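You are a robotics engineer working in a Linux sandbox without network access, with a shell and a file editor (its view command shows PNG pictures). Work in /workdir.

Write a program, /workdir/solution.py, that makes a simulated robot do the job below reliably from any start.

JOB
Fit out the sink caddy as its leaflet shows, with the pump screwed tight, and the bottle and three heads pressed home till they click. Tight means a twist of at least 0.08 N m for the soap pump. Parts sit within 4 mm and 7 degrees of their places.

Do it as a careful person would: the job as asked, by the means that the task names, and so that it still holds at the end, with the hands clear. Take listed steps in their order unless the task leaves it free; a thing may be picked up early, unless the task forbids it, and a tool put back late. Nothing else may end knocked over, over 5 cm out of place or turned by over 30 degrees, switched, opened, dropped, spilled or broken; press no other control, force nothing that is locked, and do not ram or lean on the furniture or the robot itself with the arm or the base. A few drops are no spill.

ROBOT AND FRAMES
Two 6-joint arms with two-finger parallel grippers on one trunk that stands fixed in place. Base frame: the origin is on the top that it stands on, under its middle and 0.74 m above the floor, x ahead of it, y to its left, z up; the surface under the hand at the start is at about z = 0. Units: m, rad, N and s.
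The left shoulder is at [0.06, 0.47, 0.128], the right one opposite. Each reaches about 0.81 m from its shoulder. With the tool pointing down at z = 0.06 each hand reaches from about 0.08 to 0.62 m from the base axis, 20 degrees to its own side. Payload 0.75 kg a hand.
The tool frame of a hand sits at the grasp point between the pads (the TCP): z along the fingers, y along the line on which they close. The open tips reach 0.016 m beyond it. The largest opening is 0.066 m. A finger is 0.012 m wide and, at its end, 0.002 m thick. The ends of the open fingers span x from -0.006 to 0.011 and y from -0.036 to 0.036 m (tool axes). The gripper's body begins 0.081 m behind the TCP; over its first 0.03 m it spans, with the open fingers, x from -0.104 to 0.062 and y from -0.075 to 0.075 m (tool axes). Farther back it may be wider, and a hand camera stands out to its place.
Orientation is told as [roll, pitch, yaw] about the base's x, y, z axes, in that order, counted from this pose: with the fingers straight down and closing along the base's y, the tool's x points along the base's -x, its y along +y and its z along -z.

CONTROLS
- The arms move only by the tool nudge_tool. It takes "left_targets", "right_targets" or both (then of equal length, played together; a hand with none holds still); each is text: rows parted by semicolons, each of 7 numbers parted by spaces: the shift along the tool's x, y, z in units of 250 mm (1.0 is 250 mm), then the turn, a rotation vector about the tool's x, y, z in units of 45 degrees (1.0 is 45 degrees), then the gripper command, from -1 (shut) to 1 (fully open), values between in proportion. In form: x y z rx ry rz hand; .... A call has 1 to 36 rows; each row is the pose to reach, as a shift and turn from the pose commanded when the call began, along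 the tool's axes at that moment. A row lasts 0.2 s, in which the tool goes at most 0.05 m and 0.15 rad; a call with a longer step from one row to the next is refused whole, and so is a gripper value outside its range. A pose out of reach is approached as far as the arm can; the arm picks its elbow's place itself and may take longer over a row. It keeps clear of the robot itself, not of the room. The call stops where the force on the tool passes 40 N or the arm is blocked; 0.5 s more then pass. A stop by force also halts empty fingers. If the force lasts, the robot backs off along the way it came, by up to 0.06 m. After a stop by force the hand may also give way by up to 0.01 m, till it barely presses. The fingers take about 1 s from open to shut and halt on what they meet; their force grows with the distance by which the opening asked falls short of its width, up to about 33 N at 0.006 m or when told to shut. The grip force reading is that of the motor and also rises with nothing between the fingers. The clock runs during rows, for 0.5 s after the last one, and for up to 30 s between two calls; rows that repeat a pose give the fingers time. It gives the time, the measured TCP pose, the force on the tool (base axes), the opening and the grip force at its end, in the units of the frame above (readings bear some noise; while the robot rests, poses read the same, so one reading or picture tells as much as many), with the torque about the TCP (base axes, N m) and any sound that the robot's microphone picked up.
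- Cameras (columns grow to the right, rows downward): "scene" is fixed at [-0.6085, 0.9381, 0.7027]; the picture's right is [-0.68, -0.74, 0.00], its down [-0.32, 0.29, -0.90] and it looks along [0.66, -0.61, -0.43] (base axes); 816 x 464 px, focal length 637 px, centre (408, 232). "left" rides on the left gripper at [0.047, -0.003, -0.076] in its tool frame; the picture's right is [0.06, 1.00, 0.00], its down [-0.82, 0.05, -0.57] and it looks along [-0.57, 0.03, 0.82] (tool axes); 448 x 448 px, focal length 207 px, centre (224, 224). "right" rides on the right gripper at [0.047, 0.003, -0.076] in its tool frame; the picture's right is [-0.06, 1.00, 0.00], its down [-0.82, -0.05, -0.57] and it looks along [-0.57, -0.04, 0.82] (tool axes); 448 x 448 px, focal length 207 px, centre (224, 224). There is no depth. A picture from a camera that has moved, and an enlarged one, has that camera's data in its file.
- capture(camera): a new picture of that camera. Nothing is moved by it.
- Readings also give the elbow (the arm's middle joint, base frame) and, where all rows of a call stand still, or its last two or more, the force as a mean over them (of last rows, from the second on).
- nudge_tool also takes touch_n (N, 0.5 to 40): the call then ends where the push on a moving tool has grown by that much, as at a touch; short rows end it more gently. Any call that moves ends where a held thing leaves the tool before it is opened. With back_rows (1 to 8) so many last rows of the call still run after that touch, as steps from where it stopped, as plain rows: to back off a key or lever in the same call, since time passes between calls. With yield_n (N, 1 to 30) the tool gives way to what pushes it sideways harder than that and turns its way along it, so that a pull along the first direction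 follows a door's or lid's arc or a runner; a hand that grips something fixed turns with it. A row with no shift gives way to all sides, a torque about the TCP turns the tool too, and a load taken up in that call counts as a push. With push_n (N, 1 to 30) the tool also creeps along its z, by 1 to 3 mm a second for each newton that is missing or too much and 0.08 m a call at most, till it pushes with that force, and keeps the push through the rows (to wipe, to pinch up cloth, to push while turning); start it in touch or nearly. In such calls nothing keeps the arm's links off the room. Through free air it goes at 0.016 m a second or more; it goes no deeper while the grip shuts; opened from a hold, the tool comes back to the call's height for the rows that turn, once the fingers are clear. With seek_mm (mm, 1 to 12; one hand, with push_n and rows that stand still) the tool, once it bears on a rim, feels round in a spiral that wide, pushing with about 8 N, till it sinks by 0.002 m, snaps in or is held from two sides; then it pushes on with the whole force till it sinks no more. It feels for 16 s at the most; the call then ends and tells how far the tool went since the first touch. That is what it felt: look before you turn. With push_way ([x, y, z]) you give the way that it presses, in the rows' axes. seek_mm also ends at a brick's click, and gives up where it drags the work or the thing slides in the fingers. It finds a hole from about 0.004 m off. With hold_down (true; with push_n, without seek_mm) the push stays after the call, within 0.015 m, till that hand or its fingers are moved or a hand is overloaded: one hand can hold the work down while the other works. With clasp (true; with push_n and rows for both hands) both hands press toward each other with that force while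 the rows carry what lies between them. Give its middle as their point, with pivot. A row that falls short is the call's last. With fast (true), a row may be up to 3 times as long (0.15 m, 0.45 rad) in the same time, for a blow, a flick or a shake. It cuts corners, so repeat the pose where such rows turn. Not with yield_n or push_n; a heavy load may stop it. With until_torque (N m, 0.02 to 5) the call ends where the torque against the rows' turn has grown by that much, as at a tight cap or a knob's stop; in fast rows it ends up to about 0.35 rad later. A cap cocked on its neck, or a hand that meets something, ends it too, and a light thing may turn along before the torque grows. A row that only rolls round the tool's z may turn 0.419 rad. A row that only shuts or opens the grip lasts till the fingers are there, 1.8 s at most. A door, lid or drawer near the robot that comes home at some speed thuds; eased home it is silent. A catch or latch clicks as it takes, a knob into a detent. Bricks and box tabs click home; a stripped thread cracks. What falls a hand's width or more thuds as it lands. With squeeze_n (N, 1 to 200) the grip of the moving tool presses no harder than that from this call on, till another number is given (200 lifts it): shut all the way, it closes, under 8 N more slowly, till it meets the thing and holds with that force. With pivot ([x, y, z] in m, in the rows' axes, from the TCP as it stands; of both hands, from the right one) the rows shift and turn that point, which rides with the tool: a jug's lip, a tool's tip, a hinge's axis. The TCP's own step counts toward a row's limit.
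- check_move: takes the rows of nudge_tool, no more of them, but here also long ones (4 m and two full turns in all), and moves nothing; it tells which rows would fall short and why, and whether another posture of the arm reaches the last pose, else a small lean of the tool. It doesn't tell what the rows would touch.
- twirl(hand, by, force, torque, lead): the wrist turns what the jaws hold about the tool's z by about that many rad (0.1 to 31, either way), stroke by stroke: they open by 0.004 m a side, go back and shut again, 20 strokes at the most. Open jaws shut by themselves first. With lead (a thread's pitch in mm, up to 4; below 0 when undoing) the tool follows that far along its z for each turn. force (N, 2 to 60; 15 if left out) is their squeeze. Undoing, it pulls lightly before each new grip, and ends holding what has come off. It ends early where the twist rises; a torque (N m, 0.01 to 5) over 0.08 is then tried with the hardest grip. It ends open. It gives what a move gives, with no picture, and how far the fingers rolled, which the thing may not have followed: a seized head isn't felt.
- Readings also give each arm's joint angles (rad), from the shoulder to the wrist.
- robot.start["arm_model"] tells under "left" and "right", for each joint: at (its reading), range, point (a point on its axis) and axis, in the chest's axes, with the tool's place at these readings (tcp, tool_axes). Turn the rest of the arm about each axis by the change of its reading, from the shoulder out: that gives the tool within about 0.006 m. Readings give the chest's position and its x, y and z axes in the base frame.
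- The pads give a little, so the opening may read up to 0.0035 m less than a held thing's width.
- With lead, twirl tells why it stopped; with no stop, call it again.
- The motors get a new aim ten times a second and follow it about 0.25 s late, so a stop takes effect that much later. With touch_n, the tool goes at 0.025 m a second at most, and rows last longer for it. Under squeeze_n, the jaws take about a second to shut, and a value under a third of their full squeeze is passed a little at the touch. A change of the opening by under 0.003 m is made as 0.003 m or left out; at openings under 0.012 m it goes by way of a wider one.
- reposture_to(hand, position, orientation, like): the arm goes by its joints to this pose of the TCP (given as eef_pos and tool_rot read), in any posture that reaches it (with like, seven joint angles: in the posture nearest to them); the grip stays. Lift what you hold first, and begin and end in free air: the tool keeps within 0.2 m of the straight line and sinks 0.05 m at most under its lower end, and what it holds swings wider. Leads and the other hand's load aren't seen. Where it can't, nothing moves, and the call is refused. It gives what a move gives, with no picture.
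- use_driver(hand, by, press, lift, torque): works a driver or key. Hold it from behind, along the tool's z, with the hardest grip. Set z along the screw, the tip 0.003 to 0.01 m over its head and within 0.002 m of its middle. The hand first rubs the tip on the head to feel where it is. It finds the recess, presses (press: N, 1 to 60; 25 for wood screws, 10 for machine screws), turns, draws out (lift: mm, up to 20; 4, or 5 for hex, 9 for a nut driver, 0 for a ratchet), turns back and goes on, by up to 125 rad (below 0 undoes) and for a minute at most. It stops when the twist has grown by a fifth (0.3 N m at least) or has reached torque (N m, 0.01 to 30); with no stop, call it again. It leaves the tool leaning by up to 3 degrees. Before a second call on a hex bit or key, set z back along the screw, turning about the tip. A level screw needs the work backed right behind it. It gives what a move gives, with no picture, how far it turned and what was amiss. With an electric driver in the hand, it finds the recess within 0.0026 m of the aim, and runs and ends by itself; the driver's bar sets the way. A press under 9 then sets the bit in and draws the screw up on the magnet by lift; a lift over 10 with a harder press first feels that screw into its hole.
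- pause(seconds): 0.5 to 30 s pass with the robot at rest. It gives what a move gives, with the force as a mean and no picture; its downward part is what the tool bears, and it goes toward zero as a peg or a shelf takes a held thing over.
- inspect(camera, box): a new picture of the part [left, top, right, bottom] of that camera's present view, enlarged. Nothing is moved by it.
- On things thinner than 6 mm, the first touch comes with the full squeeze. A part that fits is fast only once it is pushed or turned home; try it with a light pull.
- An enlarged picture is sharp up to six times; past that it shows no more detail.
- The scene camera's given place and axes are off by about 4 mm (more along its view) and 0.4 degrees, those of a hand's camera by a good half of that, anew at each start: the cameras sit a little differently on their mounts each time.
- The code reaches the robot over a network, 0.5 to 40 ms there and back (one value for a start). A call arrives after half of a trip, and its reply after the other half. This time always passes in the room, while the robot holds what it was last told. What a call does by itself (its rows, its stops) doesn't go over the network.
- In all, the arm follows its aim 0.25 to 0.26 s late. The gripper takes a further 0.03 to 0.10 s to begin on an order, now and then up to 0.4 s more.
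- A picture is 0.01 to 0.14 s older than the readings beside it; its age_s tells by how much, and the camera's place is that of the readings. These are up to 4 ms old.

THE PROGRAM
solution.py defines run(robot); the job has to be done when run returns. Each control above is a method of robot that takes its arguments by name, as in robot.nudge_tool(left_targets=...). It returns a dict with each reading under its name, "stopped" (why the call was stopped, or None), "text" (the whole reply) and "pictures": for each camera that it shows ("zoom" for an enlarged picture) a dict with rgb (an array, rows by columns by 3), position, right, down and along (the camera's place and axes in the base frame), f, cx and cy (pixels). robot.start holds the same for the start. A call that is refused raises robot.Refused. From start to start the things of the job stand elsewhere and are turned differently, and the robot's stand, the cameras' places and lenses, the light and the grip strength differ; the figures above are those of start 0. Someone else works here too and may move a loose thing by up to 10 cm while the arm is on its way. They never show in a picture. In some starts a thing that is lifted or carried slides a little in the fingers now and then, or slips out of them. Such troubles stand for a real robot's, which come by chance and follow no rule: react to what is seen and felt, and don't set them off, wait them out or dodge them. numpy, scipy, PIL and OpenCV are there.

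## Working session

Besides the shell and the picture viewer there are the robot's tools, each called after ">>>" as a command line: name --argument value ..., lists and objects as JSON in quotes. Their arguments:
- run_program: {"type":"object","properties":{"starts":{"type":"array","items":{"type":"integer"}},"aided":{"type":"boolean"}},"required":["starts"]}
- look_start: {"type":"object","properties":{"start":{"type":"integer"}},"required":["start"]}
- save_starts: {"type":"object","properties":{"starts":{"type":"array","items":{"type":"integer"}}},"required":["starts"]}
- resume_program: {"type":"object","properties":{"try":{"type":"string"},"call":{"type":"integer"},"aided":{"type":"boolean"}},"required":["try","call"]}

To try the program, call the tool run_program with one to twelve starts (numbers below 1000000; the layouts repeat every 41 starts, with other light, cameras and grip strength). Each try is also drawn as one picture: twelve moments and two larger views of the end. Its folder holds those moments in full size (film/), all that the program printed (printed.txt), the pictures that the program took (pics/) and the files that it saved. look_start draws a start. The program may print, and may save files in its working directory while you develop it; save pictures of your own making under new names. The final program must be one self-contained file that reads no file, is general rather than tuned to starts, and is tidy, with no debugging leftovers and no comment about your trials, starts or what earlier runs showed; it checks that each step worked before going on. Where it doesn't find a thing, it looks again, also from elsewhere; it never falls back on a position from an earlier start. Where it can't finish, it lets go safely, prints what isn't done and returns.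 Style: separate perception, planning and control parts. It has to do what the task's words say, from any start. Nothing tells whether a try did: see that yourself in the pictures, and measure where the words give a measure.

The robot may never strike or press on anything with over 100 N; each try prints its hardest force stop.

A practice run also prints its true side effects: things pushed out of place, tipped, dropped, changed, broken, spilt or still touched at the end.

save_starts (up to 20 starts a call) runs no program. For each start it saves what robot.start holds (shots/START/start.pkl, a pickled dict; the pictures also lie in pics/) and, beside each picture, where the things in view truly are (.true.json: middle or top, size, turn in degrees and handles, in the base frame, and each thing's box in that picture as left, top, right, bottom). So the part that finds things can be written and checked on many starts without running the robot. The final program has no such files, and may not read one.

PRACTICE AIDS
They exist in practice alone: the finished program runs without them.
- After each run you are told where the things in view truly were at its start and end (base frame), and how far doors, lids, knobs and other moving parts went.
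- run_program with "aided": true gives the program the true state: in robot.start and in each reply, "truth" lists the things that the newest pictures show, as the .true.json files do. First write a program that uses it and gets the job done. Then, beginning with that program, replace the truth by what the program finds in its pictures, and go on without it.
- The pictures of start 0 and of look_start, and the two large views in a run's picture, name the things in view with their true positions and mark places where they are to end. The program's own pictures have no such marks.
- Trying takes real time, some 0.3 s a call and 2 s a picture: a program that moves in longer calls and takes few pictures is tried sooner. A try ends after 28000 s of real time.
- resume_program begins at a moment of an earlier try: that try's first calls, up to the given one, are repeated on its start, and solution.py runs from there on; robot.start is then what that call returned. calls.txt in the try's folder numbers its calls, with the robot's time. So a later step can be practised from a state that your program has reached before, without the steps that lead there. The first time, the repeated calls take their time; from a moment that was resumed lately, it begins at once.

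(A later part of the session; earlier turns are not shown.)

View /workdir/dev/m.png

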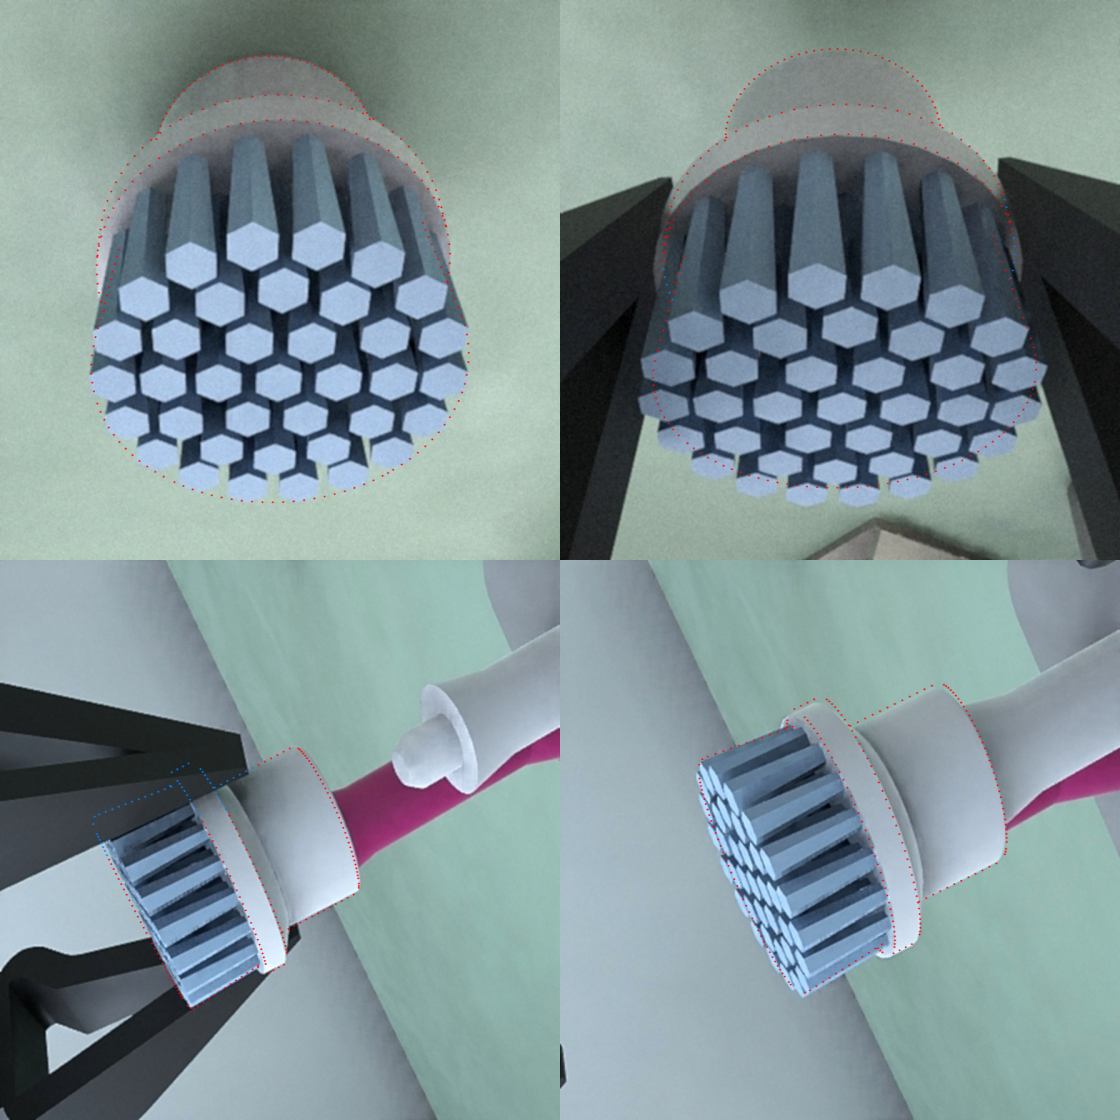

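```bash
cd /workdir && wc -l dev/src/*.py && cat dev/src/00_head.py dev/src/10_shapes.py dev/src/15_parts.py
```

```text
   288 dev/src/00_head.py
    47 dev/src/10_shapes.py
   123 dev/src/15_parts.py
   134 dev/src/20_kinematics.py
   199 dev/src/30_vision.py
   112 dev/src/35_calibration.py
   172 dev/src/40_detection.py
   128 dev/src/45_world.py
   185 dev/src/50_space.py
   209 dev/src/55_regrasp.py
   184 dev/src/70_control.py
   138 dev/src/80_explore.py
   275 dev/src/85_skills.py
   130 dev/src/90_job.py
  2324 total
"""Fits out the sink caddy in the order of its leaflet.

Perception fits known shapes to the edges in the pictures and calibrates both arms on the caddy.
Planning chooses hands, grasps, regrasps and free paths. Control carries them out and checks them.
Poses are 4 x 4 matrices in the base frame (m, rad); shapes are given in mm.
"""
import itertools
import re
from contextlib import suppress
from dataclasses import dataclass
from functools import cached_property, lru_cache

import cv2
import numpy as np
from scipy.optimize import least_squares
from scipy.spatial import ConvexHull

MM = 0.001
DEG = np.pi / 180
UP = np.array([0.0, 0.0, 1.0])
SIDES = ("left", "right")


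class Trouble(Exception):
    """A step did not work as planned; the caller looks again and decides what to do."""


# ======================================================================================
# Geometry
# ======================================================================================

def pose(rotation=None, position=(0, 0, 0)):
    T = np.eye(4)
    if rotation is not None:
        T[:3, :3] = rotation
    T[:3, 3] = position
    return T


def shift(x=0.0, y=0.0, z=0.0):
    return pose(None, (x, y, z))


def spin(axis, angle):
    """The pose (or stack of poses) that turns by angle about coordinate axis 0, 1 or 2."""
    angle = np.asarray(angle, float)
    T = np.zeros(angle.shape + (4, 4))
    i, j = (axis + 1) % 3, (axis + 2) % 3
    T[..., 3, 3] = T[..., axis, axis] = 1
    T[..., i, i] = T[..., j, j] = np.cos(angle)
    T[..., j, i] = np.sin(angle)
    T[..., i, j] = -np.sin(angle)
    return T


def inverse(T):
    return np.linalg.inv(T)


def apply(T, points):
    """Points carried by a pose, or by each of a stack of poses."""
    points = np.asarray(points, float)
    if points.ndim == 1:
        return T[..., :3, :3] @ points + T[..., :3, 3]
    return points @ np.swapaxes(T[..., :3, :3], -1, -2) + T[..., None, :3, 3]


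def rotation_of(vector):
    return cv2.Rodrigues(np.array(vector, float))[0]


def vector_of(rotation):
    half = 0.5 * np.array([rotation[2, 1] - rotation[1, 2], rotation[0, 2] - rotation[2, 0],
                           rotation[1, 0] - rotation[0, 1]])
    sine, cosine = length(half), (np.trace(rotation) - 1) / 2
    if cosine < -0.99:
        return cv2.Rodrigues(np.ascontiguousarray(rotation))[0].ravel()
    return half * (np.arctan2(sine, cosine) / sine if sine > 1e-9 else 1.0)


def nudged(T, twist):
    """T shifted by twist[:3] and turned about its own origin by twist[3:] (base axes)."""
    return pose(rotation_of(twist[3:]) @ T[:3, :3], T[:3, 3] + twist[:3])


def twist_between(A, B):
    return np.r_[B[:3, 3] - A[:3, 3], vector_of(B[:3, :3] @ A[:3, :3].T)]


def raised(T, height):
    return shift(z=height) @ T


def length(v):
    return np.sqrt(np.sum(np.square(v), axis=-1))


def unit(v):
    return v / np.maximum(length(v), 1e-12)[..., None]


def angle_between(a, b):
    return np.arccos(np.clip(np.sum(unit(a) * unit(b), axis=-1), -1, 1))


DOWNWARD = spin(1, np.pi)


def ring(z, half_x, half_y=None, radius=None, count=48):
    """Corner points of a level rounded rectangle; a circle if only half_x is given."""
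    half_y = half_x if half_y is None else half_y
    radius = min(half_x, half_y) if radius is None else radius
    angle = (np.arange(count) + 0.5) * 2 * np.pi / count
    c, s = np.cos(angle), np.sin(angle)
    reach = radius / np.cos(np.pi / max(count, 24))
    return np.c_[np.sign(c) * (half_x - radius) + reach * c,
                 np.sign(s) * (half_y - radius) + reach * s, np.full(count, z)]


def loft(*rings, at=np.eye(4)):
    """A convex piece through rings (the arguments of ring), as a function of the fineness."""
    return lambda count: apply(at, np.vstack([ring(*r, count=count) for r in rings]))


def rounded(low, high, half_x, half_y, corner, edge, at=np.eye(4)):
    """A box with rounded upright corners and rounded top and bottom edges."""
    rings = []
    for angle in np.arange(4) * 30 * DEG:
        inset, rise = edge * (1 - np.sin(angle)), edge * (1 - np.cos(angle))
        size = (half_x - inset, half_y - inset, max(corner - inset, 0.05))
        rings += [(low + rise, *size), (high - rise, *size)]
    return loft(*rings, at=at)


def corners(*points):
    """A convex piece given by its corner points."""
    return lambda count: np.array(points, float)


def box(x, y, z):
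    return corners(*itertools.product(x, y, z))


class Solids:
    """Convex pieces, each as the planes that bound it and a ball around it."""

    def __init__(self, planes, sizes, centres, radii):
        self.planes, self.sizes, self.centres, self.radii = planes, sizes, centres, radii

    @classmethod
    def around(cls, clouds):
        planes = [np.unique(ConvexHull(c).equations.round(6) + 0.0, axis=0) for c in clouds]
        centres = np.array([(c.min(0) + c.max(0)) / 2 for c in clouds])
        radii = np.array([length(c - m).max() for c, m in zip(clouds, centres)])
        return cls(np.vstack(planes), np.array([len(p) for p in planes]), centres, radii)

    @classmethod
    def joined(cls, groups):
        names = ("planes", "sizes", "centres", "radii")
        return cls(*(np.concatenate([getattr(g, name) for g in groups]) for name in names))

    def placed(self, T, grow=0.0):
        planes = self.planes @ inverse(T) - [0, 0, 0, grow]
        return Solids(planes, self.sizes, apply(T, self.centres), self.radii + max(2 * grow, 0))

    def pieces(self):
        return np.split(self.planes, np.cumsum(self.sizes)[:-1])

    def distance(self, points):
        """A lower bound of each point's distance from each piece; negative inside."""
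        side = points @ self.planes[:, :3].T + self.planes[:, 3]
        return np.maximum.reduceat(side, np.cumsum(self.sizes) - self.sizes, axis=-1)

    def hide(self, points, eye):
        """Which of the points cannot be seen from eye."""
        hidden = np.zeros(len(points), bool)
        rays = points - eye
        to_centre = self.centres - eye
        along = np.clip(rays @ to_centre.T / np.sum(rays * rays, 1)[:, None], 0, 1)
        near = np.sum(to_centre ** 2, 1) - along * (2 * rays @ to_centre.T) \
            + along ** 2 * np.sum(rays * rays, 1)[:, None] < self.radii ** 2
        ends = np.cumsum(self.sizes)
        for k in np.flatnonzero(near.any(0)):
            rows = np.flatnonzero(near[:, k] & ~hidden)
            planes = self.planes[ends[k] - self.sizes[k]:ends[k]]
            at_point = points[rows] @ planes[:, :3].T + planes[:, 3]
            at_eye = planes[:, :3] @ eye + planes[:, 3]
            if at_eye.max() < 0:
                continue
            cross = at_point / (at_point - at_eye + 1e-12)
            enter = np.where(at_point > 0, np.where(at_eye > 0, 2.0, cross), 0.0).max(1)
            leave = np.where((at_point <= 0) & (at_eye > 0), cross, 1.0).min(1)
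            hidden[rows] = enter < leave
        return hidden


class Shape:
    """A rigid thing: convex pieces, and closed lines (marks) on its upward faces."""

    def __init__(self, pieces, marks=()):
        self.pieces, self.marks = pieces, marks

    @cached_property
    def clouds(self):
        return [piece(16) * MM for piece in self.pieces]

    @cached_property
    def solids(self):
        return Solids.around(self.clouds)

    @cached_property
    def points(self):
        return np.vstack(self.clouds)

    @cached_property
    def centre(self):
        return (self.points.min(0) + self.points.max(0)) / 2

    @cached_property
    def radius(self):
        return length(self.points - self.centre).max()

    def skin(self, spacing):
        """Points about this far apart all over the surface, and the normals there."""
        points, normals = [], []
        for cloud in self.clouds:
            hull = ConvexHull(cloud)
            for triangle, plane in zip(cloud[hull.simplices], hull.equations):
                steps = int(length(triangle - np.roll(triangle, 1, 0)).max() / spacing * 1.5) + 1
                i, j = np.triu_indices(steps + 1)
                points.append(np.c_[i, j - i, steps - j] / steps @ triangle)
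                normals.append(np.tile(plane[:3], (len(i), 1)))
        points, normals = np.vstack(points), np.vstack(normals)
        outside = self.solids.distance(points + 0.3 * MM * normals).min(1) > 0
        points, normals = points[outside], normals[outside]
        order = np.argsort(-length(points - self.centre))
        keep = order[np.unique(np.round(points[order] / spacing), axis=0, return_index=True)[1]]
        return points[keep], normals[keep]

    @cached_property
    def edges(self):
        """Samples on all edges: point, direction, the normals of both faces, sharpness and the
        spacing up to which the sample is used. Any leading part is an even choice."""
        fine = [piece(48) * MM for piece in self.pieces]
        solids = Solids.around(fine)
        lines = []
        for k, cloud in enumerate(fine):
            hull = ConvexHull(cloud)
            normals = hull.equations[:, :3]
            face, corner = np.nonzero(hull.neighbors > np.arange(len(normals))[:, None])
            other = hull.neighbors[face, corner]
            bend = angle_between(normals[face], normals[other])
            ends = [cloud[hull.simplices[face, (corner + i) % 3]] for i in (1, 2)]
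            lines.append(np.c_[ends[0], ends[1], normals[face], normals[other], bend > 40 * DEG,
                               np.full(len(bend), k)][bend > DEG])
        for mark in self.marks:
            rest = np.tile([0, 0, 1, 0, 0, 1, 1, -1], (len(mark), 1))
            lines.append(np.c_[mark * MM, np.roll(mark, -1, 0) * MM, rest])
        lines = np.vstack(lines)
        span = length(lines[:, 3:6] - lines[:, :3])
        counts = np.ceil(span / (1.5 * MM)).astype(int)
        index = np.repeat(np.arange(len(lines)), counts)
        share = np.concatenate([(np.arange(n) + 0.5) / n for n in counts])
        lines = lines[index]
        run = lines[:, 3:6] - lines[:, :3]
        points = lines[:, :3] + share[:, None] * run
        buried = (solids.distance(points) < 0.05 * MM) & (np.arange(len(fine)) != lines[:, 13:])
        spacing = (span / counts)[index] / ((np.arange(len(index)) * 0.618034 + 0.3) % 1 + 1e-6)
        order = np.argsort(-spacing)
        order = order[~buried.any(1)[order] | (lines[order, 13] < 0)]
        return (points[order], unit(run[order]), lines[order, 6:9], lines[order, 9:12],
                lines[order, 12] > 0, spacing[order])

    @cached_property
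    def core(self):
        return self.solids.placed(np.eye(4), -0.25 * MM)

    def outline(self, T, eye, spacing):
        """Points and directions (own frame) of the edges that show from eye when it stands at T."""
        eye = apply(inverse(T), eye)
        count = np.searchsorted(-self.edges[5], -spacing)
        points, ways, first, second, sharp, _ = (a[:count] for a in self.edges)
        sight = eye - points
        front, back = np.sum(first * sight, 1) > 0, np.sum(second * sight, 1) > 0
        keep = np.flatnonzero((front != back) | (sharp & front))
        keep = keep[np.abs(np.sum(unit(sight[keep]) * ways[keep], 1)) < 0.93]
        keep = keep[~self.core.hide(points[keep], eye)]
        return points[keep], ways[keep]


# ======================================================================================
# The things of the job and the robot's own shape. A part's z is up when it is fitted.
# ======================================================================================

RIM, FLOOR, OPEN = 42 * MM, 10, 66 * MM
NARROWEST = (-0.56, 0.56)
BOTTLE_X, SLOT_X, PAD_X, HOLE_X = -113, (-39.5, -4.5), (-57, -22, 13), (62, 118)


def pad_well():
    """The rim of the pads' well with the notches for the dividers."""
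    line = ring(42, 50, 30, 3, count=16) + [-22, 0, 0]
    notches = np.array([[x + dx, y, 42] for x in SLOT_X[::-1]
                        for dx, y in ((2.3, 30), (2.3, 35), (-2.3, 35), (-2.3, 30))])
    return np.vstack([line[:4], notches, line[4:12], notches[::-1] * [1, -1, 1], line[12:]])


def handle(top):
    return Shape([loft((0, 9.8), (2.2, 12.85), (40.4, 12.85), (56, 8.4)), loft((56, 8.4), (top - 24, 8.4)),
                  loft((top - 24, 8.4), (top - 12, 10.95)), loft((top - 12, 5.4), (top - 3, 5.4), (top, 3.5))])


CADDY = Shape([loft((0, 150, 44, 12), (42, 150, 44, 12))],
              [ring(42, 27.5, 27.5, 3, count=16) + [BOTTLE_X, 0, 0], pad_well()]
              + [ring(42, 13.5) + [x, 0, 0] for x in HOLE_X])
BLOCK = Shape([loft((0, 75, 44, 6), (24, 75, 44, 6)), loft((24, 20), (68, 20), at=shift(50))],
              [ring(68, 4.5) + [50, 0, 0]])
LEAFLET = Shape([corners(*[(x, y, z) for x in (-210, 210) for y, z in ((-96, 2), (-93, 0), (49, 265), (52, 263))]),
                 box((-210, 210), (-93, 96), (0, 2))])
DIVIDER = Shape([rounded(0, 56, 1.9, 34.4, 1.5, 1.5)])
BOTTLE = Shape([rounded(0, 81.8, 26.8, 26.8, 5, 5), loft((81.8, 11.9), (96, 11.9))], [ring(96, 9)])
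PUMP = Shape([loft((0, 1), (3, 3), (62, 3)), loft((62, 17), (82, 17)), loft((82, 8), (92, 8)),
              loft((92, 4.6), (101, 4.6), (104, 2.5))])
PUMP_HEAD = Shape([loft((0, 12.9), (20.7, 12.9)), rounded(12, 19.5, 15, 4.9, 1.2, 1.2, at=shift(24.8))])
DISH_HANDLE, CUP_HANDLE = handle(107), handle(127)
DISH_HEAD = Shape([loft((0, 15), (20, 15)), loft((20, 20.9), (25, 20.9)),
                   loft((25, 18.6), (41.8, 20.3), (42.4, 20.14), (42.84, 19.7), (43, 19.1))])
CUP_HEAD = Shape([loft((0, 15), (17, 15)), loft((17, 17), (20.5, 20), (54, 20), (60, 14))])
PAD = Shape([rounded(-12.4, 12.4, 42.3, 27.6, 6.5, 6, at=shift(z=42.5) @ spin(1, np.pi / 2))])

FINGER = Shape([corners((-6, 0, 16.5), (6, 0, 16.5), (-6, 2, 16.5), (6, 2, 16.5), *[
    (x, y, z) for x, z in ((-25, -54), (27, -48), (-19, -70), (19, -70)) for y in (8, 26)])])
PALM = Shape([box((-19, 19), (-75, 75), (-95, -70)), box((-35, 25), (-20, 20), (-135, -95)),
              box((-30, 25), (-36, 36), (-200, -135)), box((38, 63), (-12, 12), (-91, -67)),
              box((-112, -35), (-23, 23), (-138, -95))])


@dataclass(eq=False)
class Hold:
    """A way to grip a part: the tool's pose in the part's frame and the width between the pads."""
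    tool: np.ndarray
    width: float
    cost: float = 0.0

    @property
    def gap(self):
        return min(self.width + 12 * MM, OPEN)


def holds(height, back, width, leans, headings=(0,), cost=0.0):
    """Holds aimed at a point of the part's axis, leaning about the closing line by each of the
    leans (degrees) either way. back (mm) keeps the TCP short of that point."""
    return [Hold(shift(z=height * MM) @ spin(2, heading * DEG) @ spin(1, lean * DEG) @ DOWNWARD @ shift(z=-back * MM),
                 width * MM, cost)
            for heading in headings for lean in sorted({*leans, *(-a for a in leans)})]


def lying(height, side=0):
    """The rest of a part whose axis lies level at this height (mm)."""
    return shift(z=height * MM) @ spin(1, np.pi / 2) @ spin(2, side * DEG)


@dataclass(eq=False)
class Kind:
    """What is known about a sort of thing. turns: how often it looks the same in a full turn
    about its z. rests: its poses on a table; it may be set down in the first `stable` of them."""
    shape: Shape
    turns: int = 1
    rests: tuple = (np.eye(4),)
    holds: list = ()
    stable: int = 1
    reversible: bool = False
    squeeze: float = 200

    @cached_property
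    def symmetries(self):
        turned = spin(2, np.arange(self.turns) * 2 * np.pi / self.turns)
        over = shift(*self.shape.centre) @ spin(1, np.pi) @ shift(*-self.shape.centre)
        return np.concatenate([turned, turned @ over]) if self.reversible else turned

    def repeats(self, T):
        """How often it looks the same in a full turn about the vertical when it rests at T."""
        return self.turns if abs(T[2, 2]) > 0.9 else 1 + self.reversible


ROUND = 24
STANDING = np.eye(4)
LEANS = (0, 15, 30, 42, 54, 70, 90)


def handle_kind(shape, neck):
    return Kind(shape, ROUND, (STANDING, lying(12.85)), holds(neck, 0, 17, LEANS[:5]) + holds(neck - 6, 8, 17, LEANS[3:], cost=0.2))


KINDS = {
    "caddy": Kind(CADDY),
    "block": Kind(BLOCK),
    "leaflet": Kind(LEAFLET),
    "divider": Kind(DIVIDER, 2, (lying(1.9),),
                    holds(50, 8.5, 4, LEANS[:4], (90,)) + holds(28, 32, 4, (42, 54), (90,), 0.3)
                    + holds(28, 28, 4, (70, 90), (90,), 0.3), stable=0),
    "bottle": Kind(BOTTLE, 4, (STANDING, lying(26.8)), holds(61, 3, 54, LEANS), stable=2),
    "pump": Kind(PUMP, ROUND, (lying(17),), holds(73, 9, 34, LEANS)),
    "pump head": Kind(PUMP_HEAD, 1, (STANDING,), holds(14, 6, 26, LEANS[:4], (0, 25, 155, 180, 205, 335))),
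    "dish handle": handle_kind(DISH_HANDLE, 73),
    "cup handle": handle_kind(CUP_HANDLE, 84),
    "dish head": Kind(DISH_HEAD, ROUND, (STANDING, lying(21)), holds(24, 6, 42, LEANS)),
    "cup head": Kind(CUP_HEAD, ROUND, (STANDING, lying(20)), holds(38, 3, 40, LEANS), stable=2),
    "pad": Kind(PAD, 2, (STANDING, lying(12.4)), holds(68, 10, 55, LEANS), stable=2, reversible=True, squeeze=10),
}


@dataclass(eq=False)
class Thing:
    """A thing on the table. paints names, for each piece of its shape, the main colour and then
    lesser ones. A part has a seat: its pose on its parent once fitted; entry is how far above the
    seat it first meets anything. rider_of is the thing that it now stands in or on, and packed its
    pose in the packing block for as long as it is there."""
    name: str
    kind: Kind
    paints: tuple
    parent: "Thing" = None
    seat: np.ndarray = None
    entry: float = 0.0
    fastening: str = None
    pose: np.ndarray = None
    rider_of: "Thing" = None
    packed: np.ndarray = None
    fitted: bool = False

    @property
    def shape(self):
        return self.kind.shape


def kit():
    """The caddy, block and leaflet, then the parts in the leaflet's order."""
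    things = {name: Thing(name, KINDS[name], (paint,)) for name, paint in (
        ("caddy", "white black"), ("leaflet", "white tan black red pink orange yellow blue sky"), ("block", "tan white"))}

    def add(name, kind, paints, parent, x, z, entry, fastening=None):
        things[name] = Thing(name, KINDS[kind], tuple(paints.split(",")), things[parent],
                             shift(x * MM, 0, z * MM), entry * MM, fastening)

    for name, x, packed in zip(("first divider", "second divider"), SLOT_X, (0, -45)):
        add(name, "divider", "white", "caddy", x, FLOOR, 42 - FLOOR)
        things[name].packed = shift(packed * MM, 0, 4 * MM)
    add("bottle", "bottle", "orange white tan black, orange", "caddy", BOTTLE_X, FLOOR, 42 - FLOOR, "click")
    add("pump", "pump", "white, black, black, white", "bottle", 0, 21, 75, "screw")
    add("pump head", "pump head", "black", "pump", 0, 92, 12, "click")
    add("dish handle", "dish handle", "white", "caddy", HOLE_X[0], FLOOR, 42 - FLOOR)
    add("cup handle", "cup handle", "pink", "caddy", HOLE_X[1], FLOOR, 42 - FLOOR)
    add("dish head", "dish head", "white, white, sky white blue black", "dish handle", 0, 95, 12, "click")
    add("cup head", "cup head", "pink", "cup handle", 0, 115, 12, "click")
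    for colour, x in zip(("blue", "yellow", "red"), PAD_X):
        add(colour + " pad", "pad", colour + " white" + {"blue": " sky", "yellow": " tan", "red": ""}[colour],
            "caddy", x, FLOOR, 56)
    return things
```

```bash
cd /workdir && cat dev/src/70_control.py dev/src/80_explore.py
```

```text
# ======================================================================================
# Control: the two arms, their grippers and the cameras
# ======================================================================================

DEADBAND = np.array([0.8, 0.8, 1, 2, 2, 4]) * 1e-3
STIFFNESS = np.array([90, 520, 480, 45, 100, 28])


@dataclass
class Load:
    """A part in a hand: the hold by which it was taken and its pose in the tool frame."""
    part: Thing
    hold: Hold
    pose: np.ndarray
    gap: float


class Hand:
    """One arm with its gripper: its last readings and what it was last told (aim, as joint
    angles). adrift means that the robot has changed that command by itself."""

    def __init__(self, side, start):
        self.side, self.arm = side, Kinematics(side, start)
        self.opening = 1.0
        self.load = None
        self.aim = None
        self.adrift = False
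        self.read(start)

    def read(self, reply):
        self.q = self.arm.joints(reply, self.side)
        self.gap = reply[self.side + "_finger_gap"]
        self.force = np.array(reply.get(self.side + "_mean force", reply[self.side + "_wrist_force"]))

    @property
    def tool(self):
        return self.arm.tool(self.q)

    def holds(self):
        """Whether the fingers still stand about as they did when they took their load."""
        return self.load is not None and self.gap > 0.6 * self.load.gap


class Rig:
    """The robot's controls in terms of joint paths, true poses and views."""

    def __init__(self, robot):
        self.robot = robot
        self.hands = {side: Hand(side, robot.start) for side in SIDES}
        self.pictures = {name: (p["f"], np.array([p["cx"], p["cy"]]), np.array(p["rgb"].shape[1::-1]))
                         for name, p in robot.start["pictures"].items()}
        self.scene_pose = camera_pose(robot.start["pictures"]["scene"])
        self.clicked = False

    def other(self, hand):
        return self.hands[SIDES[1 - SIDES.index(hand.side)]]

    def call(self, control, **arguments):
        try:
            reply = getattr(self.robot, control)(**arguments)
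        except self.robot.Refused as refusal:
            raise Trouble(f"{control} was refused: {refusal}") from None
        if "left_eef_pos" in reply:
            for hand in self.hands.values():
                hand.read(reply)
        for sound in re.findall("snap|click|pop", str(reply.get("heard"))):
            self.clicked = sound != "pop"
        return reply

    def set_aim(self, hand, q):
        """Makes the arm's command known exactly by stating it anew."""
        T = hand.arm.told_tool(q)
        R = (T @ DOWNWARD)[:3, :3]
        angles = [np.arctan2(R[2, 1], R[2, 2]), -np.arcsin(R[2, 0]), np.arctan2(R[1, 0], R[0, 0])]
        self.call("reposture_to", hand=hand.side, position=T[:3, 3].tolist(),
                  orientation=[float(a) for a in angles], like=np.insert(q, 2, 0).tolist())
        hand.aim, hand.adrift = q, False

    def send(self, hand, aims, **options):
        """Plays one row for each of the aims (joint angles); returns the last reply."""
        for first in range(0, len(aims), 36):
            some = aims[first:first + 36]
            steps = inverse(hand.arm.told_tool(hand.aim)) @ hand.arm.told_tool(some)
            rows = "; ".join(" ".join(f"{value:.6f}" for value in (
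                *(T[:3, 3] / 0.25), *(vector_of(T[:3, :3]) / (45 * DEG)), hand.opening)) for T in steps)
            reply = self.call("nudge_tool", **{hand.side + "_targets": rows}, **options)
            if reply["stopped"]:
                hand.aim, hand.adrift = hand.q, True
                raise Trouble(reply["stopped"])
            hand.aim = some[-1]
        MOVE(hand, reply)  #DEV
        return reply

    def grip(self, hand, gap, squeeze=200):
        hand.opening = 2 * gap / OPEN - 1
        self.send(hand, hand.aim[None], squeeze_n=squeeze)

    def slide(self, hand, T, speed=0.08):
        """Takes the tool straight to T."""
        start = hand.tool
        twist = twist_between(start, T)
        shares = np.linspace(0, 1, int(length(twist[:3]) / (4 * MM) + length(twist[3:]) / 0.03) + 2)
        self.follow(hand, hand.arm.reach(np.array([nudged(start, share * twist) for share in shares]), hand.q), speed)

    def ease(self, hand, T, rounds=1, tolerance=0.6 * MM):
        """Corrects the command by the joints' misses, allowing for their friction, till the
        tool is at T. Returns the tool's miss."""
        q = hand.arm.reach(T[None], hand.q)[0]
        sag, lag = hand.arm.droop(q)
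        for _ in range(rounds):
            distance = length(hand.tool[:3, 3] - T[:3, 3])
            miss = q - hand.q
            if distance < tolerance and np.abs(miss).max() < 0.012:
                break
            leaning = np.clip((hand.aim - hand.q + sag) / lag, -1, 1)
            change = (np.abs(miss) > DEADBAND) * (miss + 0.8 * lag * (np.sign(miss) - leaning))
            self.send(hand, np.linspace(hand.aim, hand.aim + change, int(distance / (6 * MM) + np.abs(miss).max() / 0.05) + 3)[1:])
        return hand.tool[:3, 3] - T[:3, 3]

    def bear(self, hand, T, point, forces):
        """Aims the tool at T and, one row each, bears on the point with the forces (N)."""
        q = hand.arm.reach(T[None], hand.q)[0]
        sag, lag = hand.arm.droop(q)
        J = hand.arm.jacobian(q, point)
        sinking = np.clip(np.linalg.solve(J, [0, 0, -1, 0, 0, 0]), -1, 1)
        aims = q - sag + 0.6 * lag * sinking + forces @ J[:3] / STIFFNESS
        ramp = np.linspace(hand.aim, aims[0], int(np.abs(aims[0] - hand.aim).max() / 0.03) + 1, endpoint=False)[1:]
        self.send(hand, np.vstack([ramp, aims]))

    def follow(self, hand, path, speed=0.22, rest=1, **options):
        """Goes along a dense path of joint angles, easing in and out."""
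        sag, lag = hand.arm.droop(path)
        ahead = np.zeros_like(path)
        for k in range(1, len(path)):
            ahead[k] = np.clip(ahead[k - 1] + (path[k] - path[k - 1]) / 0.01, -1, 1)
        aims = np.vstack([hand.aim, (path - sag + 0.8 * lag * ahead)[1:]])
        tools = hand.arm.told_tool(aims)
        turns = length(np.diff(tools[:, :3, :3], axis=0).reshape(-1, 9)) / np.sqrt(2)
        rows = np.r_[0, np.cumsum(np.maximum.reduce([
            length(np.diff(tools[:, :3, 3], axis=0)) / (0.2 * speed), turns / min(0.135, 1.2 * speed),
            np.abs(np.diff(aims, axis=0)).max(1) / 0.2]) + 1e-9)]
        count = int(rows[-1]) + 3
        pace = np.minimum(np.minimum(np.arange(count), np.arange(count)[::-1]) * 0.4 + 0.3, 1.0)
        while pace.sum() < rows[-1]:
            pace = np.insert(pace, count // 2, 1.0)
        at = np.r_[np.cumsum(pace) / pace.sum(), np.ones(rest)] * rows[-1]
        return self.send(hand, np.stack([np.interp(at, rows, column) for column in aims.T], -1), **options)

    def twirl(self, hand, **arguments):
        """Turns what is between the fingers; tells whether the twist rose to the torque."""
        reply = self.call("twirl", hand=hand.side, **arguments)
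        hand.aim, hand.adrift = hand.q - hand.arm.droop(hand.q)[0], True
        hand.opening = min(2 * hand.gap / OPEN - 1, 1.0)
        return "rose to the torque" in (reply["stopped"] or "")

    def station(self, camera):
        station = Station(camera, {s: h.q for s, h in self.hands.items()}, {s: h.gap for s, h in self.hands.items()})
        self.locate(station)
        return station

    def locate(self, station):
        """Works out from the present calibration where the station's camera and the robot were."""
        arms = {side: hand.arm for side, hand in self.hands.items()}
        arm = arms.get(station.camera)
        station.pose = arm.tool(station.joints[station.camera]) @ arm.mount if arm else self.scene_pose
        station.robot = Solids.joined([POLE.solids] + [
            arm_solids(arms[side], station.joints[side], station.gaps[side]) for side in SIDES])

    def picture(self, station, box=None):
        if box is None:
            return View(station, self.call("capture", camera=station.camera)["pictures"][station.camera])
        return View(station, self.call("inspect", camera=station.camera, box=[int(b) for b in box])["pictures"]["zoom"])

    def close_up(self, station, points):
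        """An enlarged picture that holds the points, as far as the camera sees them."""
        focal, centre, size = self.pictures[station.camera]
        local = apply(inverse(station.pose), points)
        pixels = np.clip(centre + focal * local[:, :2] / np.maximum(local[:, 2:], 0.01), 0, size)
        low, high = pixels.min(0), pixels.max(0)
        span = size * np.clip(np.max((high - low + 10) / size), 1 / 6, 1)
        corner = np.clip((low + high - span) / 2, 0, size - span)
        return self.picture(station, np.r_[corner, corner + span])


# ======================================================================================
# Control: moving about and looking
# ======================================================================================

class Explorer:
    """Moves the arms through free space and keeps the model of the table up to date."""

    def __init__(self, robot):
        self.rig, self.world = Rig(robot), World()
        self.hands = list(self.rig.hands.values())
        self.surveys = 0
        self.remap()

    def loads(self, *without):
        return [hand.load.part.shape.solids.placed(hand.tool @ hand.load.pose, 0.7 * MM)
                for hand in self.hands if hand.load and hand.load.part not in without]

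    def blockers(self, *without):
        return self.world.solids(*without) + self.loads(*without)

    def remap(self, *without):
        placed = [(POLE, np.eye(4))] + [(FOOT, hand.arm.base) for hand in self.hands]
        self.terrain = Terrain(placed + [(t.shape, t.pose) for t in self.world.present(*without)], self.world.edges)

    def space(self, hand):
        other = self.rig.other(hand)
        load = hand.load and (hand.load.part.shape, hand.load.pose)
        return Space(hand.arm, self.terrain, arm_balls(other.arm, other.q), max(hand.gap, 0), load)

    def go(self, hand, q):
        if hand.adrift:
            self.rig.set_aim(hand, hand.q - hand.arm.droop(hand.q)[0])
        if travel(q - hand.q) > 0.03:
            self.rig.follow(hand, self.space(hand).path(hand.q, q))

    def go_to(self, hand, T):
        self.go(hand, hand.arm.reach(T[None])[0])

    def reached(self, hand, q):
        """Like go, for a posture that can be done without."""
        try:
            self.go(hand, q)
        except Trouble as trouble:
            LOG("   not reached:", trouble)  #DEV
            return False
        return True

    def rise(self):
        for hand in self.hands:
            self.rig.set_aim(hand, lifted(hand.q, 0.03))
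            self.rig.follow(hand, densely([hand.q, lifted(hand.q, 0.25)], 0.02))
        for hand in self.hands:
            self.go(hand, PARKED)

    def survey(self, hand, variant):
        """Overviews of this arm's half of the table: per station a plain and two enlarged ones."""
        sign = 1 if hand.side == "left" else -1
        found = []
        for x, y in ((0.1, 0.42), (0.31, 0.42), (0.52, 0.42), (0.52, 0.14), (0.31, 0.14), (0.1, 0.14)):
            point = np.array([x + 0.05 * np.sin(2 * variant), sign * (y - 0.1 * np.sin(variant)), 0.02])
            q, cameras = viewpoints(self.space(hand), point, (0.36, 0.42), np.array([0, 12, 24, 34]) * DEG)
            cost = 0.15 * travel(q - hand.q) + angle_between(cameras[:, :3, 3] - point, UP) \
                + 2 * np.abs(cameras[:, variant % 2, 0])
            if len(q) and self.reached(hand, q[np.argmin(cost)]):
                station = self.rig.station(hand.side)
                station.robot = Solids.joined([station.robot, *self.loads()])
                found.append([self.rig.picture(station, box) for box in (None, (0, 0, 236, 236), (212, 0, 448, 236))])
        self.go(hand, PARKED)
        return found

    def study_caddy(self, hand, caddy, sightings, taken):
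        """Views the caddy in widely different postures; returns its pose after calibrating."""
        arms = {h.side: h.arm for h in self.hands}
        top = apply(caddy, RIM * UP)
        q, cameras = viewpoints(self.space(hand), top, (0.22, 0.32, 0.44), np.array([0, 20, 38, 50]) * DEG)
        worth = (0.6 + 0.4 * np.abs(cameras[:, :3, 0] @ caddy[:3, 0])) / length(cameras[:, :3, 3] - top) ** 0.3
        chosen = [q[np.argmax(worth)]]
        while len(chosen) < 11:
            chosen.append(q[np.argmax(travel(q[:, None] - chosen).min(1) * worth)])
        while chosen:
            index = np.argmin(travel(np.array(chosen) - hand.q)) if len(chosen) < 11 else 0
            if not self.reached(hand, chosen.pop(index)):
                continue
            station = self.rig.station(hand.side)
            known = sum(s.side == hand.side for s in sightings) >= 2
            outline = apply(caddy, CADDY.points * [1.1, 1.3, 1])
            views = [self.rig.close_up(station, outline) if known else self.rig.picture(station)]
            KEPT.append(views)  #DEV
            taken.append(views)
            sighting = locate_on_caddy(views, caddy, known)
            if sighting:
                sightings.append(sighting)
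                caddy = calibrate(arms, sightings, caddy)[0]
        self.go(hand, PARKED)
        return caddy

    def overviews(self):
        """Overviews of the whole table, from other viewpoints each time."""
        self.surveys += 1
        return [views for hand in self.hands for views in self.survey(hand, self.surveys - 1)]

    def get_bearings(self):
        """Finds the caddy and calibrates both arms. Returns the overviews."""
        for _ in range(4):
            overviews = self.overviews()
            caddy = find_caddy(overviews)
            if caddy is None:
                continue
            sightings, taken = [], list(overviews)
            for hand in self.hands:
                caddy = self.study_caddy(hand, caddy, sightings, taken)
            for reaches in ([5, 3, 2, 1.5], [2.5, 1.5, 1.2]):
                for views in taken:
                    self.rig.locate(views[0].station)
                sightings = [s for s in (sight_caddy(views, caddy, np.array(reaches) * MM) for views in taken) if s]
                caddy, misses = calibrate({h.side: h.arm for h in self.hands}, sightings, caddy)
            LOG("calibration", [sum(s.side == side for s in sightings) for side in SIDES], misses.round(1))  #DEV
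            if all(sum(s.side == side and miss < 7 for s, miss in zip(sightings, misses)) >= 8 for side in SIDES):
                for views in overviews:
                    self.rig.locate(views[0].station)
                self.world.caddy.pose = caddy
                return overviews
            for hand in self.hands:
                hand.arm.set_errors(np.zeros(18))
        raise Trouble("the caddy was not found")

    def take_stock(self, overviews):
        """Updates the model from these overviews, and from further ones if something is missing."""
        held = [hand.load.part for hand in self.hands if hand.load]
        for _ in range(2):
            missing = self.world.take_stock(overviews, held)
            dump(self.rig, overviews, "st%d.pkl" % self.surveys, caddy=self.world.caddy.pose)  #DEV
            self.remap()
            if not missing or _:
                return
            overviews = overviews + self.overviews()
```

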